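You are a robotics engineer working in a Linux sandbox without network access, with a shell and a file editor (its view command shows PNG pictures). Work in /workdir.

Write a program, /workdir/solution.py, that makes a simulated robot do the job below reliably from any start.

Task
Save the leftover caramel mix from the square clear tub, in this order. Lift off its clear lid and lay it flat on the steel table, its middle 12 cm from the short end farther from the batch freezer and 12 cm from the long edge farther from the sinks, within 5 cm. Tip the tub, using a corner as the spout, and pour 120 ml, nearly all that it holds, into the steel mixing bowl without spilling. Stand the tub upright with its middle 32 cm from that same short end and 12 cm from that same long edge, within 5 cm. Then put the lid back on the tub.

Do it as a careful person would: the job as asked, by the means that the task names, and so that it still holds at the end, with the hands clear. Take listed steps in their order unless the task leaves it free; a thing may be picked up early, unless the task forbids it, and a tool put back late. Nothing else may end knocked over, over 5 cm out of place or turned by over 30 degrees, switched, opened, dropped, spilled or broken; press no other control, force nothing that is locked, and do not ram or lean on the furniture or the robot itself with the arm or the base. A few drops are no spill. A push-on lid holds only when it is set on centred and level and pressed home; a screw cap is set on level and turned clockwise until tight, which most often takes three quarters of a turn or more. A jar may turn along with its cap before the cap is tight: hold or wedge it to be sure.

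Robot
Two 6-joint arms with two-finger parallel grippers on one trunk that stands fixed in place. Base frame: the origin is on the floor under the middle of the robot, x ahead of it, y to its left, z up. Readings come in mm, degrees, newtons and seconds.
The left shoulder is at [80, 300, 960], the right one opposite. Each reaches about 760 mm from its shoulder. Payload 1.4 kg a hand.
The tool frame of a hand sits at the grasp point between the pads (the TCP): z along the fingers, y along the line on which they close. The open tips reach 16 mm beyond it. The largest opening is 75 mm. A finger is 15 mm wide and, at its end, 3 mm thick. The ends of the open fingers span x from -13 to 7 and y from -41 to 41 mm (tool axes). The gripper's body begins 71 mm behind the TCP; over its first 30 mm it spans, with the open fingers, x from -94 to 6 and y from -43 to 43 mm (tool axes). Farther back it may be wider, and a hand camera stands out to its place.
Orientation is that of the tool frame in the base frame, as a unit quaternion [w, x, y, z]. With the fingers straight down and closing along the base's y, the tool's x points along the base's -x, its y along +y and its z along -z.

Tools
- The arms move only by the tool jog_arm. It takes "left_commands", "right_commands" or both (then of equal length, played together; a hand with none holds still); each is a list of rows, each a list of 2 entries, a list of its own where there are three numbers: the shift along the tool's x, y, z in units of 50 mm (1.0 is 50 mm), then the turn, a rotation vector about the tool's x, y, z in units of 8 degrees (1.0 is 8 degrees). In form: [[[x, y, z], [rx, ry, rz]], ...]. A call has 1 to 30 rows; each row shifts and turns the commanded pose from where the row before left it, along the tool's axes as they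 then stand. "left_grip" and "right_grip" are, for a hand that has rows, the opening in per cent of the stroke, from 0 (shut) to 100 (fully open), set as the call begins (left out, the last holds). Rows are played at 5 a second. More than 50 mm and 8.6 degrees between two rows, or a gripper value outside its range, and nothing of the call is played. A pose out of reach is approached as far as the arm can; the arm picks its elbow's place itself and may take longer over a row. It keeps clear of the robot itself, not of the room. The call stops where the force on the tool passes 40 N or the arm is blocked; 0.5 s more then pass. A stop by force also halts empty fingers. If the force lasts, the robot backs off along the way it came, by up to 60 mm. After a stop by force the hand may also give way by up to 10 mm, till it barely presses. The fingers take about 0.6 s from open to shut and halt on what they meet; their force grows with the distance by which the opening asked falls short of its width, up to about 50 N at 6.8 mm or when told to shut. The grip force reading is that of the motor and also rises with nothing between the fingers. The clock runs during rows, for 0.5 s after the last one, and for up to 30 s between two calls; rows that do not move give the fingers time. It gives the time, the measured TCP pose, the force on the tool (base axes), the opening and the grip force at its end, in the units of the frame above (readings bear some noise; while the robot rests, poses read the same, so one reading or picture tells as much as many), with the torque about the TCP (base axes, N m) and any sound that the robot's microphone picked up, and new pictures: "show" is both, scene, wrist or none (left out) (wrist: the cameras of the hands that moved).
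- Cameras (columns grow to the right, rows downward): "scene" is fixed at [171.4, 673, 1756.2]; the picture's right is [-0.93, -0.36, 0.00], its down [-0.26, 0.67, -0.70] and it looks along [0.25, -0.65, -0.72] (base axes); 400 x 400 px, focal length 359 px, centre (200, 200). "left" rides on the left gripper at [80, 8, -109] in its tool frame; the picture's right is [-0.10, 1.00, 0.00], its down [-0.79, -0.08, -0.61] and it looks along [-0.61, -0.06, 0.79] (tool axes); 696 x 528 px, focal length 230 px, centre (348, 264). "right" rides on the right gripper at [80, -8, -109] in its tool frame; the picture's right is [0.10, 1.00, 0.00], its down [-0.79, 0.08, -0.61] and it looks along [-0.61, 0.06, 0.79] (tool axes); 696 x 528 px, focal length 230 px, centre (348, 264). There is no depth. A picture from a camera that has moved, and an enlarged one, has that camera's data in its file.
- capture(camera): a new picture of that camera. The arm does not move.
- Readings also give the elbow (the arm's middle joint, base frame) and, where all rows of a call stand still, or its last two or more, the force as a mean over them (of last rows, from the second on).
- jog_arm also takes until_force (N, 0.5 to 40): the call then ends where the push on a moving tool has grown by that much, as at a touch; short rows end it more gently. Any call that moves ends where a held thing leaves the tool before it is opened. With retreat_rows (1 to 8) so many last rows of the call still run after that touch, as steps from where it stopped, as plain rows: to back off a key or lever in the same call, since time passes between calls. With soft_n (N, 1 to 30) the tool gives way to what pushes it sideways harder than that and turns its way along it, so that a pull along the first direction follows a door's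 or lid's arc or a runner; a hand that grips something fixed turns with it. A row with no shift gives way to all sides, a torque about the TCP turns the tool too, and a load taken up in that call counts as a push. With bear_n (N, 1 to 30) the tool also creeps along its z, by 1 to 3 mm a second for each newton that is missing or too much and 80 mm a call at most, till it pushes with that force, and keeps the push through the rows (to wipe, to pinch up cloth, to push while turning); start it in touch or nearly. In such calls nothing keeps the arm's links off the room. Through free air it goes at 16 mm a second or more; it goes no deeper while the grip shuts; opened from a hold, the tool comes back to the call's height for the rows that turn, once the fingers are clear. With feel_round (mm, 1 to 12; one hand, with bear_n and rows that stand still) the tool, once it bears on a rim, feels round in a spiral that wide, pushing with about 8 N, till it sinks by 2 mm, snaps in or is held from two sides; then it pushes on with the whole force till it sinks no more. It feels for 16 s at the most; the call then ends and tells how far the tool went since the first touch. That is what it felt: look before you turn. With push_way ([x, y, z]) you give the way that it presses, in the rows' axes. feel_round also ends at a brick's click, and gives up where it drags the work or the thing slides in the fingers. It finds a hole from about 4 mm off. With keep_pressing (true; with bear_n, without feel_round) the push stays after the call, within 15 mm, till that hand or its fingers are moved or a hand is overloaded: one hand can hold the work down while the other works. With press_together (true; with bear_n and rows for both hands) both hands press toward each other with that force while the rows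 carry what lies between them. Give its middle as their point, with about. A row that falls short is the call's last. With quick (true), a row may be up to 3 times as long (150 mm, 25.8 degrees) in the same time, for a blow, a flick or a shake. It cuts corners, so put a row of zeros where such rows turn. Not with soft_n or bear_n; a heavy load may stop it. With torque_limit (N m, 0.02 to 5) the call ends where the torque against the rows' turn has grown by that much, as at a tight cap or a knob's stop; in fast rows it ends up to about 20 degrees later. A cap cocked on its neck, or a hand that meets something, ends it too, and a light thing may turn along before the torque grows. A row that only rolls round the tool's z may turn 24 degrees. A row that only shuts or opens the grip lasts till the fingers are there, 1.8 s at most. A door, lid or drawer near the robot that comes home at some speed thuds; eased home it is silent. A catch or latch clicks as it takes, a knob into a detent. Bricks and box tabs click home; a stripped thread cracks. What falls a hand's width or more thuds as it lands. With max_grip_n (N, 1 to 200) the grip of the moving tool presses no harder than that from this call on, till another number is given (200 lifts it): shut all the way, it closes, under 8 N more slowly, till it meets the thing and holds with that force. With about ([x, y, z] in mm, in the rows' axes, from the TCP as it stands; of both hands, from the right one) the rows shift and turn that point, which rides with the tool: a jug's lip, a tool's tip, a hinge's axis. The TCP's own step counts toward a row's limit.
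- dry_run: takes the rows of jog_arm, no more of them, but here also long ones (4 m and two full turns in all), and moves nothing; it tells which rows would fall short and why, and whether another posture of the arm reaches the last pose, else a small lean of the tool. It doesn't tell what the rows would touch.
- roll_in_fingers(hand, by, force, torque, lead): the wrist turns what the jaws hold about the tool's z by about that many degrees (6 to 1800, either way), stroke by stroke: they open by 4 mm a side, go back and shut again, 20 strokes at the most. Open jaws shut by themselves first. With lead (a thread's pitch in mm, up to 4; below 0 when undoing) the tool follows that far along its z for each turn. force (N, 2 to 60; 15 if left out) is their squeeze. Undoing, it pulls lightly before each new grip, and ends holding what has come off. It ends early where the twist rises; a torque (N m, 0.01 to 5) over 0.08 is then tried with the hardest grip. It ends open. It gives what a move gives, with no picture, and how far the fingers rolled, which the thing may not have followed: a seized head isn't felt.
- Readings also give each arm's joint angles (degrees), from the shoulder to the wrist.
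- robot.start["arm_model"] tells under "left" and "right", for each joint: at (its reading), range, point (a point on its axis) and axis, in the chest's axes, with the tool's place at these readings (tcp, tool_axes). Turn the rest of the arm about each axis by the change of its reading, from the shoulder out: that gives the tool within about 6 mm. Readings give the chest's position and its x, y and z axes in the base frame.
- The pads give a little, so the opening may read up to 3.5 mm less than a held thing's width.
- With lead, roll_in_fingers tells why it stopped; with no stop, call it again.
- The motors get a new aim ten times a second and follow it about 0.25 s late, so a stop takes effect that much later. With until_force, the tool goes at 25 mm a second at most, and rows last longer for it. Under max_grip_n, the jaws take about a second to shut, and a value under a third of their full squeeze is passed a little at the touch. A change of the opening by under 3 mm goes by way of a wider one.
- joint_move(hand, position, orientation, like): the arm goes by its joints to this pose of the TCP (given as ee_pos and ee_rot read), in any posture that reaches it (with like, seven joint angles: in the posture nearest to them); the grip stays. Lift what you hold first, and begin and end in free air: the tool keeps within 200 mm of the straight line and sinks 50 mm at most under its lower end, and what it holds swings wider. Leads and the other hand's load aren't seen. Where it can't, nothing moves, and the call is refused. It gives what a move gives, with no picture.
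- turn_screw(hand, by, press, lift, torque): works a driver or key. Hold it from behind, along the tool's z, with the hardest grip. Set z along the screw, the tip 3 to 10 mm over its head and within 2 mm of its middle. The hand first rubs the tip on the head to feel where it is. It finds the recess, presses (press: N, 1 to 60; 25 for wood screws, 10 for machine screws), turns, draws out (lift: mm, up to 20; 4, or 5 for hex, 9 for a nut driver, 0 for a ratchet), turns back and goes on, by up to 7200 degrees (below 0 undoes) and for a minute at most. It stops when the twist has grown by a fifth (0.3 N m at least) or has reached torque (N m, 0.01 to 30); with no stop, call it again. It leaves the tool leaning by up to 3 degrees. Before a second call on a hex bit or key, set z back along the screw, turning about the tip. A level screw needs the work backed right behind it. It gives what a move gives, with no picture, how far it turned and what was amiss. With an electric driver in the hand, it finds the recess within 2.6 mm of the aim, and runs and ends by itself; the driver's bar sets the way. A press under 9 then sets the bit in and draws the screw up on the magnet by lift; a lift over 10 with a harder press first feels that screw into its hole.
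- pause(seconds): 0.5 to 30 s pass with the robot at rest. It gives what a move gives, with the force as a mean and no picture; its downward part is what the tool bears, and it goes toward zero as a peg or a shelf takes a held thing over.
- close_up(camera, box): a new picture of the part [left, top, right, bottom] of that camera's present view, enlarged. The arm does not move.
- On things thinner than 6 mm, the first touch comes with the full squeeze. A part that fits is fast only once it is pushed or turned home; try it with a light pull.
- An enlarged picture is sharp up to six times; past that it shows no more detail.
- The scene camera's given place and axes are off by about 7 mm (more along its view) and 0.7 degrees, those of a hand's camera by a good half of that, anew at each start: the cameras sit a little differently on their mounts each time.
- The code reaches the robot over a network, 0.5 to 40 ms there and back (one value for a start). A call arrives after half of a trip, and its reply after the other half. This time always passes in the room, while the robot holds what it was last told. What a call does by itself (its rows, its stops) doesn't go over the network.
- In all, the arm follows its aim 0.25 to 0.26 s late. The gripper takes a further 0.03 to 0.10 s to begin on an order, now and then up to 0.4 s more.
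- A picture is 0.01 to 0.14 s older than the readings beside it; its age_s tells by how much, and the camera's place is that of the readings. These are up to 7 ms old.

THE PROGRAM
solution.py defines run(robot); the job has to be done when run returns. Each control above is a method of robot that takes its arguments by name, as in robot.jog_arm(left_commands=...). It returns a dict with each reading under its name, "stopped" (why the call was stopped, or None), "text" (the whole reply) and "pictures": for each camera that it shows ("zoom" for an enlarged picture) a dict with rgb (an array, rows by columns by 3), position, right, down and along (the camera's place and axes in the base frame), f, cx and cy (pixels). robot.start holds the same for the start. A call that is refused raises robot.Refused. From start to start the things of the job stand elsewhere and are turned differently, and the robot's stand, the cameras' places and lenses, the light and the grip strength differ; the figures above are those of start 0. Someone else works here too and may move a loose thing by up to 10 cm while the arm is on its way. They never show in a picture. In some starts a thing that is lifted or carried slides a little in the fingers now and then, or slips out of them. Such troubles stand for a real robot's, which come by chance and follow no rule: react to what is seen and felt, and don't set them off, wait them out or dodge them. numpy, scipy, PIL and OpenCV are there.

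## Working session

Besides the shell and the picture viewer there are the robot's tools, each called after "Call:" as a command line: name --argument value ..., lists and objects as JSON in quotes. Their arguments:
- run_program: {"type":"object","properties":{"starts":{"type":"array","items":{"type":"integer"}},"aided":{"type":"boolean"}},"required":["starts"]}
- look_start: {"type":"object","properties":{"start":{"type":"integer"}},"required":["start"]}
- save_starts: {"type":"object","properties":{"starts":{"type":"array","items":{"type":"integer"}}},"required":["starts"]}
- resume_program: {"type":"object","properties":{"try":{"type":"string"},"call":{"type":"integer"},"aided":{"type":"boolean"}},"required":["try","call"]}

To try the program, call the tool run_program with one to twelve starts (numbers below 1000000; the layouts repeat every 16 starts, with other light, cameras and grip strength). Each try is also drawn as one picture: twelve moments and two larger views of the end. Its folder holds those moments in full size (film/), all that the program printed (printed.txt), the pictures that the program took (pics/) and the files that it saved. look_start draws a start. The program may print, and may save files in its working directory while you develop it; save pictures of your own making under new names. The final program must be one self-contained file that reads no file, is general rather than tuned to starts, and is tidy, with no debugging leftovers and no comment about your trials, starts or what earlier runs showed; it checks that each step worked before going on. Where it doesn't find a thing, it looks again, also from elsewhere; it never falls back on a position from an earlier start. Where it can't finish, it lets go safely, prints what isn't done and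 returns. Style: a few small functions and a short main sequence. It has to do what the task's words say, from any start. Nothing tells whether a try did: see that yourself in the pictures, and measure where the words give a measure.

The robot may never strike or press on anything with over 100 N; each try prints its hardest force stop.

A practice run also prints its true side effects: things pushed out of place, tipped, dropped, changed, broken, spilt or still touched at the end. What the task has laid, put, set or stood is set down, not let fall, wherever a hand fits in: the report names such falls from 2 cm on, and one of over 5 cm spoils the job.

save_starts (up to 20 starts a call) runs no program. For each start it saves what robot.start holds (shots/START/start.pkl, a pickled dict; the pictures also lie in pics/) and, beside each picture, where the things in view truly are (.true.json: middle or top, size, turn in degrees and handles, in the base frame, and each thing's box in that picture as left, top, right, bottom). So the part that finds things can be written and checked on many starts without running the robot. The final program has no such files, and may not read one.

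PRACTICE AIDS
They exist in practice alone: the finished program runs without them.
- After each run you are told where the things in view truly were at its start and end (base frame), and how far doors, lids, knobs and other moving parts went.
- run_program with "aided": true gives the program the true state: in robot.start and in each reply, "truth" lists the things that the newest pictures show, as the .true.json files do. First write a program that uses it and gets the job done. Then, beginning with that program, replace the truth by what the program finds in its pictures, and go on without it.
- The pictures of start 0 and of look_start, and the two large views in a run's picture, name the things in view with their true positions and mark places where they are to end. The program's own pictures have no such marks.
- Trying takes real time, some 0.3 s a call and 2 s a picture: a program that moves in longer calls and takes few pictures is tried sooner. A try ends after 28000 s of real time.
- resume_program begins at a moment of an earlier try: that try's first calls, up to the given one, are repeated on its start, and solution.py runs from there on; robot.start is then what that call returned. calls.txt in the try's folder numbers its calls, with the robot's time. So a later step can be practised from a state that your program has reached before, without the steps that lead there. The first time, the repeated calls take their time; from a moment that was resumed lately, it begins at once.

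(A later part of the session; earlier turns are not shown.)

View /workdir/pics/a.png

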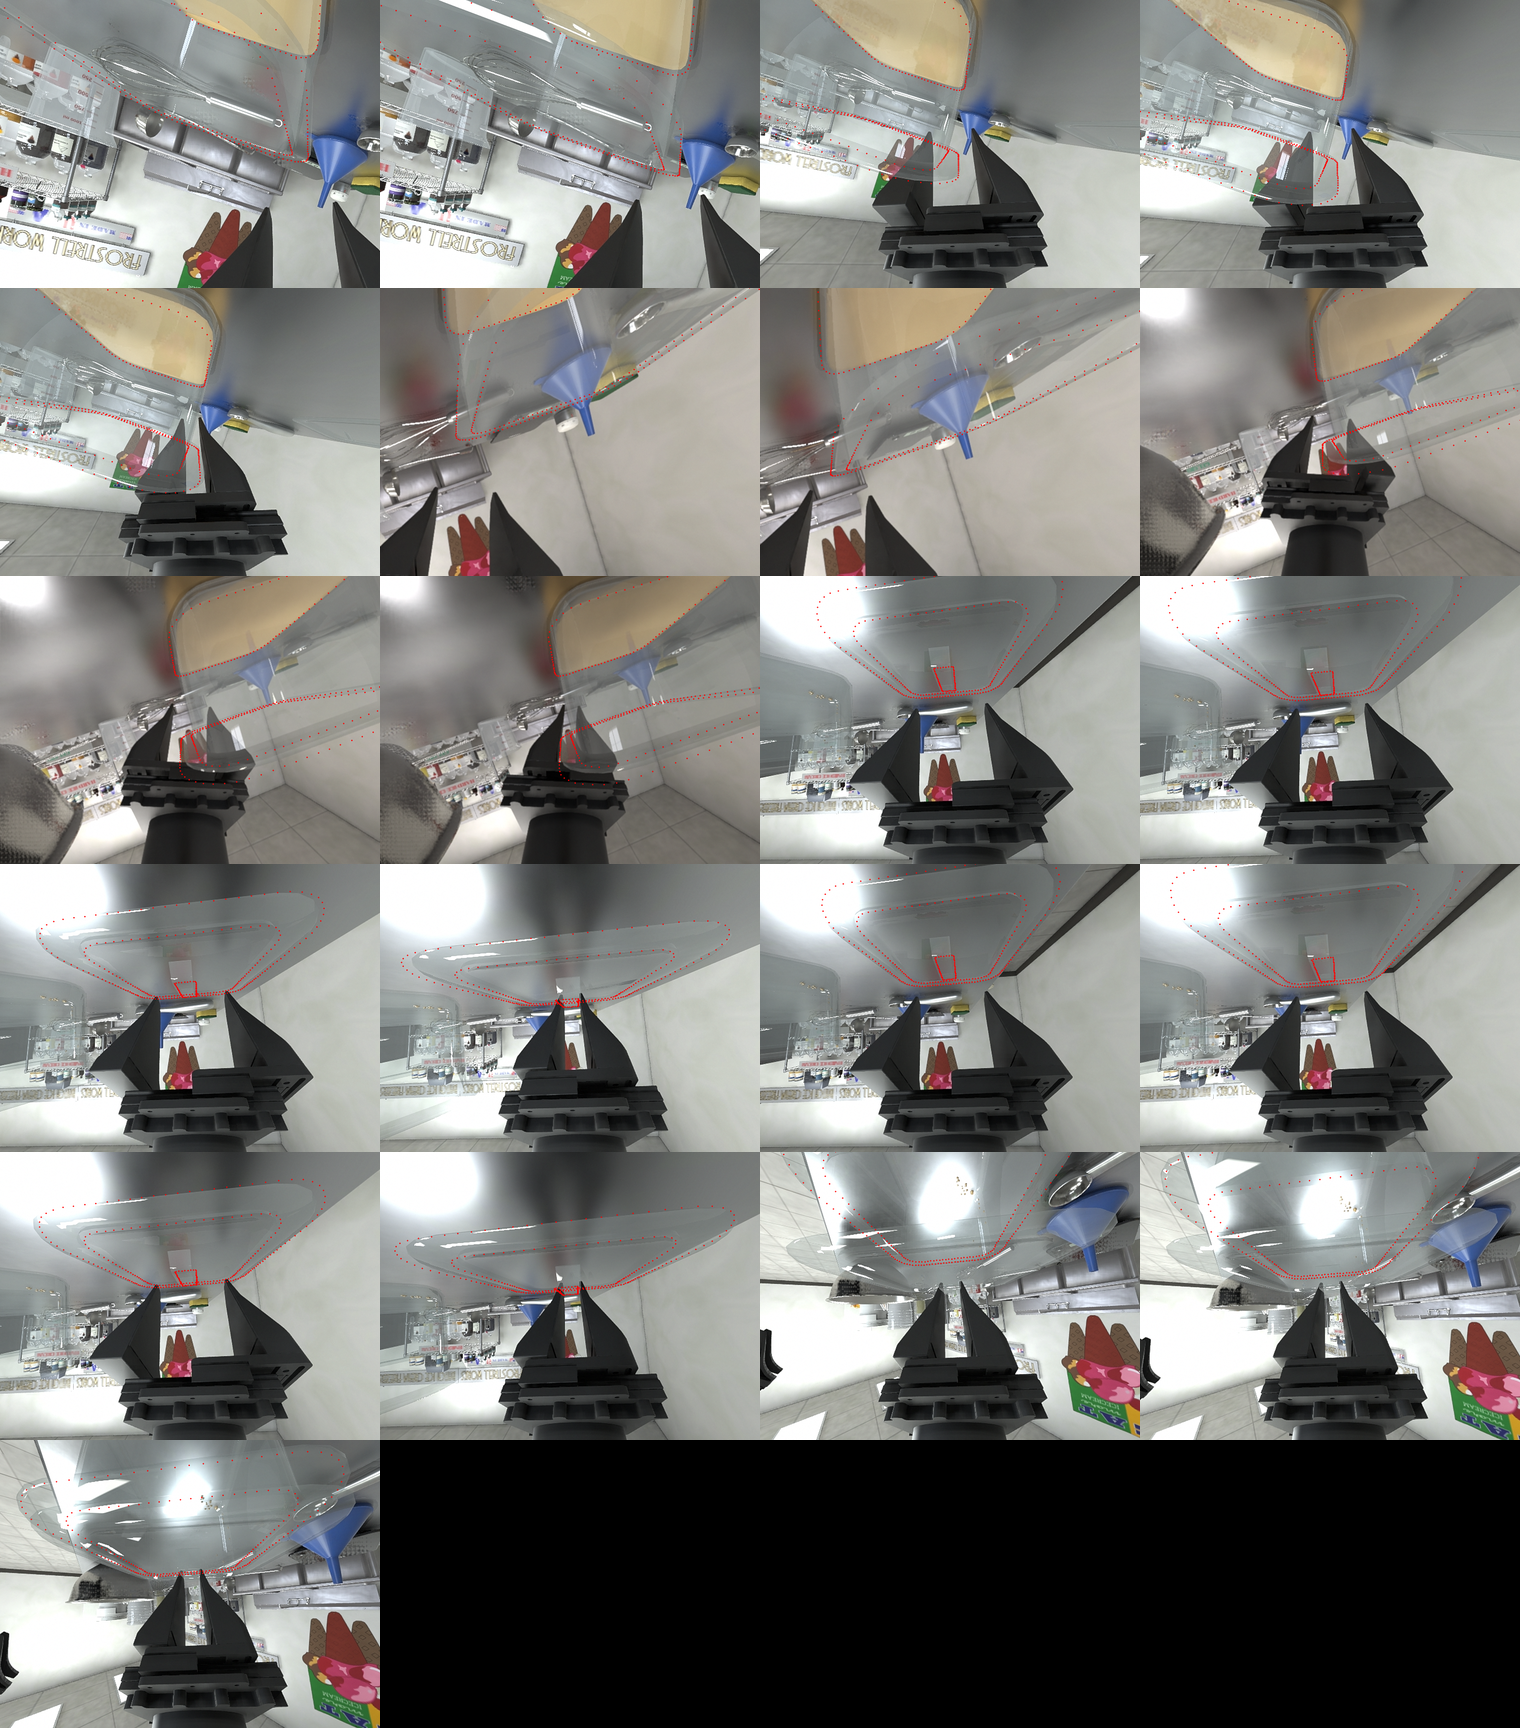

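```bash
cd /workdir/src; cat build.sh; wc -l *.py; cat a_head.py b_see.py
```

```text
#!/bin/bash
cd /workdir/src
cat a_head.py b_see.py c_arm.py d_steps.py > ../solution.py
if [ "$1" != final ]; then cat z_dev.py >> ../solution.py; for x in "$@"; do echo "$x" >> ../solution.py; done; fi
python -m py_compile ../solution.py && wc -l ../solution.py; rm -rf ../__pycache__
   67 a_head.py
  151 b_see.py
  195 c_arm.py
  390 d_steps.py
   66 z_dev.py
  869 total
"""Takes the lid off the clear tub, pours the caramel into the bowl, stands the tub at its place and closes it.

Lengths are in mm and angles in degrees, in the base frame. A pose is a pair (position, rotation matrix);
a thing's position is the middle of its underside, and its x axis runs along its longer side.
"""
import itertools

import cv2
import numpy as np
from scipy.ndimage import map_coordinates, maximum_filter, median_filter
from scipy.optimize import minimize
from scipy.spatial.transform import Rotation

TABLE = 890.0                               # height of the table top
LID_PLACE = np.array([118, -120, 0])        # from the table's near left corner
TUB_PLACE = np.array([120, -320, 0])
SEAT = np.array([0, 0, 97])                 # the seated lid, from the tub
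CARRY = TABLE + 163                         # height of the hand that carries the lid
TABLE_LEAN = 55                             # a hand that leans more has its camera on the table
POUR_TILT = 72                              # leaves about 10 of the 130 ml in the tub
UP = np.array([0, 0, 1.0])


class Trouble(Exception):
    """A step did not go as it should."""


# ---------------------------------------------------------------- geometry

def spin(vector):
    return cv2.Rodrigues(np.radians(np.array(vector, float)))[0]


def turn(axis, angle):
    return spin(np.eye(3)['xyz'.index(axis)] * angle)


def rotvec(R):
    return Rotation.from_matrix(R).as_rotvec(degrees=True)


def heading(R, near=0):
    """The direction of a thing's long side, the way round that lies nearest to the given one."""
    return (np.degrees(np.arctan2(R[1, 0], R[0, 0])) - near + 90) % 180 - 90 + near


def apart(a, b):
    return np.hypot(*(a - b)[:2])


def away(p, other, distance, most=np.inf):
    """The level shift that takes a point at least that far from another."""
    return (p - other) * [1, 1, 0] / apart(p, other) * np.clip(distance - apart(p, other), 0, most)


def between(a, b, step, turn_step):
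    """Evenly spaced poses from a to b, without a."""
    w = rotvec(a[1].T @ b[1])
    n = int(np.ceil(max(np.linalg.norm(b[0] - a[0]) / step, np.linalg.norm(w) / turn_step, 1e-6)))
    return [(a[0] + (b[0] - a[0]) * k / n, a[1] @ spin(w * k / n)) for k in range(1, n + 1)]


def hand(azimuth, lean):
    """Fingers leaning forward from straight down, closing across the azimuth."""
    return turn('z', azimuth) @ turn('y', 180 - lean)


# ---------------------------------------------------------------- seeing

def polyline(points, step=5.0):
    """A line cut into equal pieces, as an array of [start, end] pairs."""
    points = np.array(points, float)
    run = np.r_[0, np.cumsum(np.linalg.norm(np.diff(points, axis=0), axis=1))]
    at = np.linspace(0, run[-1], int(run[-1] / step) + 1)
    cut = np.stack([np.interp(at, run, c) for c in points.T], 1)
    return np.stack([cut[:-1], cut[1:]], 1)


def outline(a, b, r, z):
    """A level rectangle with half sides a and b and corner radius r."""
    t = np.radians(np.arange(1, 362, 2))
    return polyline(np.c_[np.sign(np.cos(t)) * (a - r) + r * np.cos(t),
                          np.sign(np.sin(t)) * (b - r) + r * np.sin(t), z + 0 * t])


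HANDLE = polyline([[-30, -9.3, 17], [30, -9.3, 17], [30, 9.3, 17], [-30, 9.3, 17], [-30, -9.3, 17]], 2.5)
LID = np.concatenate([outline(88, 81, 35, 4), outline(71, 64, 19, 4), HANDLE])
RIM = np.concatenate([outline(88, 81, 35, 99), outline(73.5, 66.5, 20, 99)])
CARAMEL = outline(66, 59, 21, 14)
FULL_TUB = np.concatenate([RIM, CARAMEL])
CLOSED_TUB = np.concatenate([LID + SEAT, CARAMEL])
BOWL = outline(129, 129, 129, 123)


def edge_field(layers, sigma):
    """Each pixel's edge direction as a doubled angle; faint edges count nearly as much as strong ones."""
    smooth = cv2.GaussianBlur(layers, (0, 0), sigma)
    along = cv2.Sobel(smooth, -1, 0, 1) - 1j * cv2.Sobel(smooth, -1, 1, 0)
    power = (np.abs(along) ** 2).sum(2)
    if np.isnan(power).all():
        return np.zeros(power.shape, np.complex64)
    noise = np.nanpercentile(power, 30) + 0.01
    return (np.nan_to_num((along ** 2).sum(2)) / (np.nan_to_num(power) + 12 * noise)).astype(np.complex64)


def blur(field, sigma):
    return cv2.GaussianBlur(field.real, (0, 0), sigma) + 1j * cv2.GaussianBlur(field.imag, (0, 0), sigma)


class View:
    """A picture and its camera. Pixels are complex numbers: column + row * 1j."""

    def __init__(self, picture):
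        self.rgb = picture['rgb']
        self.position = np.array(picture['position'], float)
        self.axes = np.array([picture[k] for k in ('right', 'down', 'along')], float).T
        self.f, self.centre = picture['f'], complex(picture['cx'] - 0.5, picture['cy'] - 0.5)
        self.fields = None
        self.layers = self.rgb.astype(np.float32) @ np.float32([[0.33, 0.15], [0.34, 0], [0.33, -0.15]])

    def carry(self, old, new):
        """Moves the camera as it would ride from the old pose to the new."""
        R = new[1] @ old[1].T
        self.position, self.axes = new[0] + R @ (self.position - old[0]), R @ self.axes
        return self

    def project(self, points):
        d = (points - self.position) @ self.axes
        return self.centre + self.f * (d[..., 0] + 1j * d[..., 1]) / np.maximum(d[..., 2], 1)

    def lines(self):
        """The straight lines in the picture: the normals of their planes of sight, and their lengths."""
        grey = cv2.cvtColor(self.rgb, cv2.COLOR_RGB2GRAY)
        ends = cv2.createLineSegmentDetector(cv2.LSD_REFINE_STD, 0.8, 0.6, 1.0).detect(grey)[0].reshape(-1, 2, 2)
        column, row = ends.mean(1).T
        gripper = (row > 225) & (abs(column - 348) < 215) & (map_coordinates(grey, [row, column], order=0) < 70)
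        length = np.linalg.norm(ends[:, 0] - ends[:, 1], axis=1)
        u = (ends @ [1, 1j] - self.centre) / self.f
        rays = np.stack([u.real, u.imag, np.ones(u.shape)], -1) @ self.axes.T
        normals = np.cross(rays[:, 0], rays[:, 1])
        keep = (length > 18) & ~gripper
        return (normals / np.linalg.norm(normals, axis=1, keepdims=True))[keep], length[keep]

    def edges_on_plane(self, xs, ys, z):
        """The edge field of the picture laid onto a level plane; rows run along y."""
        u = self.project(np.stack([*np.meshgrid(xs, ys), np.full((len(ys), len(xs)), z)], -1))
        pixels = self.f * (xs[1] - xs[0]) / np.linalg.norm([xs.mean(), ys.mean(), z] - self.position)
        smooth = cv2.GaussianBlur(self.layers, (0, 0), max(0.3, pixels / 2))
        flat = cv2.remap(smooth, np.float32(u.real), np.float32(u.imag), cv2.INTER_CUBIC, borderValue=(np.nan,) * 2)
        return edge_field(flat, 1.0)

    def search(self, model, near, reach):
        """The likeliest upright poses of a model within reach of a point."""
        n, pad, yaws = int(reach / 2), 70, np.arange(0, 180, 4)
        grid = np.arange(-2 * (n + pad), 2 * (n + pad) + 1.0)
        middles, ways = model.mean(1), (model[:, 1] - model[:, 0]) @ [1, 1j, 0]
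        fields = {z: blur(self.edges_on_plane(near[0] + grid, near[1] + grid, near[2] + z), 2.0)[::2, ::2]
                  for z in set(middles[:, 2])}
        votes = np.zeros((len(yaws), 2 * n + 1, 2 * n + 1), np.float32)
        for vote, twist in zip(votes, np.exp(1j * np.radians(yaws))):
            for at, way, z in zip(middles @ [1, 1j, 0] * twist / 2, ways * twist, middles[:, 2]):
                i, j = pad + round(at.imag), pad + round(at.real)
                vote += (fields[z][i:i + 2 * n + 1, j:j + 2 * n + 1] * np.complex64(way.conjugate() / way)).real
        peaks = np.argwhere(votes == maximum_filter(votes, (5, 5, 5), mode='wrap'))
        best = peaks[np.argsort(-votes[tuple(peaks.T)])[:6]]
        return [(near + [2 * (j - n), 2 * (i - n), 0], turn('z', yaws[k])) for k, i, j in best]

    def match(self, model, p, R, field=None):
        """How well the picture's edges run along the model's, up to 1."""
        field = self.fields[-1] if field is None else field
        u = self.project(p + model @ R.T)
        at, way = u.mean(1), u[:, 1] - u[:, 0]
        return (map_coordinates(field, [at.imag, at.real], order=1) * way.conj() / way).real.mean()

    def fit(self, model, guesses):
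        """Refines the guessed poses in all six freedoms; gives the best as (match, position, rotation)."""
        sharp = edge_field(self.layers, 1.2)
        per_mm = self.f / np.linalg.norm(guesses[0][0] - self.position)
        self.fields = [blur(sharp, mm * per_mm) for mm in (2.0, 0.7)]
        pivot, found = model.mean((0, 1)), []
        for p, R in guesses:
            def shifted(x):
                turned = spin(x[3:] / 2) @ R
                return p + x[:3] + (R - turned) @ pivot, turned

            def cost(x, field):
                return np.sum((x[2:5] / [12, 5, 5]) ** 2) - 100 * self.match(model, *shifted(x), field)

            x = np.zeros(6)
            for field in self.fields:
                x = minimize(cost, x, (field,), 'L-BFGS-B', options=dict(eps=0.05, maxiter=30, ftol=1e-4)).x
            found.append((self.match(model, *shifted(x)), *shifted(x)))
        return max(found, key=lambda f: f[0])


def upright(model, p, R):
    """A fitted pose with its slight tilt taken out, about the model's top."""
    top = UP * model[..., 2].max()
    return p + R @ top - top, turn('z', heading(R))


def table_corner(views, tub):
    """The table's near left corner: going outward from the tub, the first long lines that two views share."""
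    def first_line(at, supports):
        sharp = [maximum_filter(s - np.maximum(median_filter(s, 41), 0), 9) for s in supports]
        shared = np.flatnonzero(np.sort(sharp, 0)[-2] > 0.35)
        if not len(shared):
            raise Trouble("the table's edges were not found")
        around = slice(shared[0], shared[0] + 12)
        return at[around][np.sum(supports, 0)[around].argmax()]

    xs, ys = tub[0] - np.arange(30, 450, 2.0), tub[1] + np.arange(-100, 330, 2.0)
    x = first_line(xs, [-v.edges_on_plane(xs[::-1], ys, tub[2]).real.mean(0)[::-1] for v in views])
    xs, ys = x + np.arange(20, 400, 2.0), tub[1] + np.arange(150, 750, 2.0)
    y = first_line(ys, [v.edges_on_plane(xs, ys, tub[2]).real.mean(1) for v in views])
    return np.array([x, y, tub[2]])
```

```bash
cd /workdir/src; cat c_arm.py z_dev.py
```

```text
# ---------------------------------------------------------------- arms

LOW = np.array([-140, -88, 30, -88, -88, -118.0])       # base, shoulder, elbow, wrist pitch, yaw, roll
HIGH = np.array([140, 118, 175, 88, 88, 118.0])
LINKS = np.array([264, 252.3, 74])
ELBOW_ZERO = 13.75
WRIST = np.array([-43.7, 0, -166.3])                    # from the TCP, in tool axes
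GRIPPER = np.array([*itertools.product((6, -20, -45, -70), (-43, 43), (-71, -101)), (90, -20, -109), (90, 20, -109)])
PARK = [10, -40, 108, 70, 0, 0]                         # of the left arm; the right one mirrors it
LOOKOUTS = [[-15, -40, 115, 65, 0, 0], [5, -30, 90, 80, 0, 0], [-35, -15, 75, 78, 0, 0]]


class Arm:
    """One arm with its camera. It learns how far its wrist is from the readings and its joints from their aims."""

    def __init__(self, robot, side):
        self.robot, self.side, self.sign = robot, side, 1 if side == 'left' else -1
        self.shoulder = np.array([60, 300 * self.sign, 960.0])
        self.offset = np.zeros(6)
        self.picked = None
        self.read(robot.start)
        self.command = self.reading
        self.settle()
        self.eye = View(robot.start['pictures'][side]).carry(self.reading, (np.zeros(3), np.eye(3)))

    def pose(self, q):
        slopes = np.radians(np.cumsum(q[1:4]) - [0, ELBOW_ZERO, 0])
        R = turn('z', q[0]) @ turn('y', sum(q[1:4])) @ turn('x', q[4]) @ turn('z', q[5])
        wrist = turn('z', q[0]) @ [20 + LINKS @ np.sin(slopes), 0, LINKS @ np.cos(slopes)]
        return self.shoulder + wrist - R @ WRIST, R

    def joints(self, p, R):
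        """The joint angles for a pose; beyond the arm's length the elbow reads straight."""
        w = p + R @ WRIST - self.shoulder
        base = np.degrees(np.arctan2(w[1], w[0]))
        M = turn('z', -base) @ R
        slope = np.arctan2(M[0, 2], M[2, 2]) % (2 * np.pi)
        (a, b, c), r, h = LINKS, np.hypot(w[0], w[1]) - 20, w[2]
        r, h = r - c * np.sin(slope), h - c * np.cos(slope)
        bend = np.arccos(np.clip((r * r + h * h - a * a - b * b) / (2 * a * b), -1, 1))
        shoulder = np.degrees(np.arctan2(r, h) - np.arctan2(b * np.sin(bend), a + b * np.cos(bend)))
        elbow = np.degrees(bend) + ELBOW_ZERO
        yaw, roll = np.degrees([-np.arcsin(np.clip(M[1, 2], -1, 1)), np.arctan2(M[1, 0], M[1, 1])])
        return np.array([base, shoulder, elbow, np.degrees(slope) - shoulder - elbow, yaw, roll])

    def room(self, *poses):
        """How far the joints stay from their limits at these poses."""
        q = np.array([self.joints(*pose) for pose in poses]) - self.offset
        return min((q - LOW).min(), (HIGH - q).min())

    def read(self, reply):
        w, x, y, z = reply[self.side + '_ee_rot']
        self.reading = np.array(reply[self.side + '_ee_pos'], float), Rotation.from_quat([x, y, z, w]).as_matrix()
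        self.p, self.R = self.pose(self.joints(*self.reading) + self.offset)
        self.gap = reply[self.side + '_finger_gap']

    def settle(self):
        """Takes where the hand has come to rest as its aim."""
        self.aim = self.p, self.R
        self.lag = self.joints(*self.command) - self.joints(*self.aim)

    def follow(self, poses, step=30, turn_step=6, learn=1.0, slack=np.inf, opening=None, rest=0):
        """Moves in straight lines through the poses. Pass learn=0 where the hand touches something."""
        way = [self.aim]
        for goal in poses:
            way += between(way[-1], goal, step, turn_step)
        if poses and self.room(*way[1:]) < min(-2, self.room(way[0]) - 0.5):
            raise Trouble(f'the {self.side} hand cannot reach {way[-1][0].round()}')
        rows, command = [], self.command
        for aim in way[1:]:
            q = np.clip(self.joints(*aim) + self.lag, LOW + [0, 1, -8, 1, 1, 1], HIGH - 1)
            for p, R in between(command, self.pose(q), 48, 8):
                rows.append([(command[1].T @ (p - command[0]) / 50).tolist(), (rotvec(command[1].T @ R) / 8).tolist()])
                command = p, R
        rows += [[[0, 0, 0], [0, 0, 0]]] * rest
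        grip = {} if opening is None else {self.side + '_grip': opening / 0.75}
        for i in range(0, len(rows), 30):
            reply = self.robot.jog_arm(**{self.side + '_commands': rows[i:i + 30]}, **grip)
            self.read(reply)
            if reply['stopped'] or 'out of reach' in reply['text']:
                self.command = self.reading
                self.settle()
                raise Trouble(f"the {self.side} arm stopped: {reply['stopped'] or 'out of reach'}")
        self.aim, self.command = way[-1], command
        if self.picked and opening is None and self.gap < 6:
            self.settle()
            raise Trouble(f'the {self.side} hand lost what it held')
        if self.p[2] - self.aim[0][2] > slack:
            raise Trouble(f'the {self.side} hand met something on its way down')
        self.lag += learn * (self.joints(*command) - self.joints(self.p, self.R) - self.lag)

    def move(self, p, R=None, **how):
        self.follow([(p, self.aim[1] if R is None else R)], **how)

    def shift(self, by, **how):
        self.move(self.aim[0] + by, **how)

    def swing(self, p, R, **how):
        """Goes to a pose by turning the joints evenly."""
        a, b = self.joints(*self.aim), self.joints(p, R)
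        self.follow([self.pose(a + (b - a) * k / 4) for k in range(1, 5)], **how)

    def posture(self, q):
        self.swing(*self.pose(np.multiply(q, [self.sign, 1, 1, 1, 1, 1]) + self.offset))

    def raised(self, pose, by):
        """The pose lifted, and drawn back as far as the arm's reach asks."""
        for back in range(0, 200, 10):
            high = pose[0] + [-back, 0, by], pose[1]
            if self.room(high) > 3:
                break
        return high

    def hover(self, p, R):
        """Comes down to just above a pose."""
        for height in (50, 30, 15):
            self.move(*self.raised((p, R), height), step=20 if height == 50 else 8, learn=0.8, slack=20)

    def touch_down(self, p, R):
        """Goes on down to the pose and a little beyond, in small steps, until the hand meets something."""
        for height in (8, 3, -2, -7, -12):
            self.move(p + UP * height, R, learn=0)
            if self.p[2] - self.aim[0][2] > 6:
                break

    def grip(self, opening):
        self.follow([], opening=opening, rest=4, learn=0)

    def grasp(self, least, most):
        self.grip(0)
        if not least < self.gap < most:
            raise Trouble(f'the {self.side} hand missed its hold')
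        self.picked = self.p, self.aim[1]

    def let_go(self):
        """Opens the fingers and draws the hand out along them, then up clear of the things."""
        self.picked = None
        self.grip(42)
        self.settle()
        across = self.R[:, 1]
        out = self.p + 65 * (UP - across * across[2]), self.R
        self.move(*self.raised(out, 0), step=9, learn=0.5)
        self.move(*self.raised(out, max(TABLE + 180 - out[0][2], 0)))

    def withdraw(self):
        """Puts back what the hand still holds, lets go and parks."""
        if self.picked and self.gap > 6:
            self.move(*self.raised(self.picked, 155))
            self.hover(*self.picked)
            self.touch_down(*self.picked)
        if self.picked or self.p[2] < TABLE + 170:
            self.let_go()
        self.posture(PARK)

    def view(self, points=None):
        """A picture from the hand's camera, enlarged around the points if there are any."""
        if points is None:
            picture = self.robot.capture(camera=self.side)['pictures'][self.side]
        else:
            u = self.eye.project((points - self.p) @ self.R).ravel()
            size = np.array(self.eye.rgb.shape[1::-1])
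            low, high = np.clip([[u.real.min(), u.imag.min()], [u.real.max(), u.imag.max()]], 0, size)
            half = size / 2 * np.clip(((high - low) / size).max(), 0.2, 1)
            middle = np.clip((low + high) / 2, half, size - half)
            box = np.r_[middle - half, middle + half].round().astype(int).tolist()
            picture = self.robot.close_up(camera=self.side, box=box)['pictures']['zoom']
        return View(picture).carry(self.reading, (self.p, self.R))

    def look_around(self):
        """Takes wide pictures, and finds the wrist's offsets at which the room's lines in them come out square."""
        shots = []
        for q in LOOKOUTS:
            self.posture(q)
            view = self.view()
            shots.append((view, self.p, self.R, self.joints(self.p, self.R), *view.lines()))

        def squareness(changes, tolerance):
            total = 0
            for _, _, R, q, normals, length in shots:
                wrists = Rotation.from_euler('YXZ', np.atleast_2d(changes) + [sum(q[1:4]), *q[4:]], degrees=True)
                askew = np.abs(turn('z', q[0]) @ wrists.as_matrix() @ (normals @ R).T).min(1)
                total += (length.clip(0, 150) / (1 + askew ** 2 / (tolerance ** 2 + (0.35 / length) ** 2))).sum(1)
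            return total

        grid = np.array(list(itertools.product(np.arange(-10.5, 11, 1.5), repeat=3)))
        change = grid[squareness(grid, 0.018).argmax()]
        for size in (0.5, 0.15):
            change = change + (grid * size / 7)[squareness(change + grid * size / 7, 0.007).argmax()]
        change = np.r_[0, 0, 0, change]
        self.offset = self.offset + change
        self.p, self.R = self.pose(self.joints(*self.reading) + self.offset)
        self.settle()
        return [view.carry((p, R), self.pose(q + change)) for view, p, R, q, _, _ in shots]




# ================= development diagnostics (not part of the final program)
import pickle, traceback, sys
np.set_printoptions(precision=1, suppress=True, linewidth=200)
KNOWN, DATA, CLOCK, TARGET = {}, [], [0, 0], [None]
PEEK = PROBE = False
def log(*a):
    with open('log.txt', 'a') as f: print(f'[{CLOCK[1]:3d} {CLOCK[0]:5.1f}]', *a, file=f)
_print = print
def print(*a, **k):
    _print(*a, **k)
    if 'file' not in k: log('PRINT', *a)
def state():
    return ' | '.join(f"{n[:5]} {[int(c) for c in KNOWN[n]['centre']]} y{KNOWN[n]['yaw']:.0f} t{KNOWN[n]['tilt']}" for n in ('pan lid', 'clear tub', 'steel mixing bowl') if n in KNOWN)
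class Spy:
    def __init__(s, robot):
        s.robot, s.start, s.Refused = robot, robot.start, robot.Refused; s.take(robot.start)
    def take(s, r):
        for t in r.get('truth') or []: KNOWN[t['name']] = t
        CLOCK[0] = r.get('time_s', CLOCK[0])
    def __getattr__(s, n):
        def call(**k):
            r = getattr(s.robot, n)(**k); s.take(r); CLOCK[1] += 1
            t = r['text'].lower()
            if r.get('stopped') or 'sound' in t or 'heard' in t or 'reach' in t:
                log('REPLY', ' / '.join(l for l in r['text'].split('\n') if not l.startswith(('left_', 'right_', 'chest', 'time_s')))[:500])
            return r
        return call
def model_name(m):
    return next((k for k, v in globals().items() if v is m), '?')
def callers():
    return [f.name for f in traceback.extract_stack()[:-2] if f.name not in ('move', 'shift', 'follow', 'swing', 'posture', 'grip', '<genexpr>', 'confirm_')]
_fit, _follow, _init, _run, _confirm, _left = View.fit, Arm.follow, View.__init__, run, confirm, caramel_left
def init(s, picture):
    _init(s, picture); s.raw = picture
def keep(v, **k):
    DATA.append(dict(pic=v.raw, position=v.position, axes=v.axes, truth=dict(KNOWN), call=CLOCK[1], **k))
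def fit(s, model, guesses, *a, **k):
    r = _fit(s, model, guesses, *a, **k); name = model_name(model); who = callers()[-1]
    t = KNOWN.get({'LID': 'pan lid', 'BOWL': 'steel mixing bowl'}.get(name, 'clear tub')); p, R = upright(model, *r[1:3]); e = ''
    if t: e = f"err {p - (np.array(t['centre']) - [0, 0, t['size'][2] / 2])} yaw {heading(R, t['yaw']) - t['yaw']:.1f}"
    log(f'FIT {len(DATA)} {who} {name} {r[0]:.2f}', f'hd {s.match(HANDLE, *r[1:]):.2f}' if name == 'LID' else '', f'{p} h{heading(R):.0f} tilt {rotvec(r[2] @ turn("z", -np.degrees(np.arctan2(r[2][1,0], r[2][0,0]))))[:2]}', e, '::', state())
    keep(s, who=who, name=name, guesses=guesses, result=r)
    return r
def confirm_(arm, model, thing):
    r = _confirm(arm, model, thing); TARGET[0] = model, r; return r
def follow(s, poses, **k):
    try: _follow(s, poses, **k)
    finally: log('  ', s.side[0], *callers()[-2:], s.aim[0], 'err', s.p - s.aim[0], 'rot', rotvec(s.R @ s.aim[1].T), 'gap', s.gap, 'room', round(s.room(s.aim)))
    who = callers()
    if PROBE and TARGET[0] and (who[-1] in ('hover', 'take_tub') or who[-1] == 'grasp'):
        m, (p, R) = TARGET[0]
        keep(s.view(p + m * 1.3 @ R.T), who='probe', name=model_name(m), result=(0, p, R), tcp=s.p, where=who[-2:])
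    if who[-1] in ('grasp', 'let_go', 'seat_lid', 'withdraw'): TARGET[0] = None
    if KNOWN and PEEK and (k.get('opening') is not None and not poses or who[-1] == 'seat_lid'):
        s.robot.capture(camera='scene'); log('     true', state(), 'tcp', s.p)
def caramel_left(pinch):
    r = _left(pinch); arm = pinch.arm; v = arm.view()
    keep(v, who='pool', name='', pinch=(pinch.p, pinch.R, pinch.half), hand=(arm.p, arm.R), result=r); log('POOL', r, state())
    return r
View.fit, Arm.follow, View.__init__, confirm = fit, follow, init, confirm_
def run(robot):
    try: _run(Spy(robot))
    except BaseException: print(traceback.format_exc()[-700:])
    pickle.dump(DATA, open('data.pkl', 'wb'))
```

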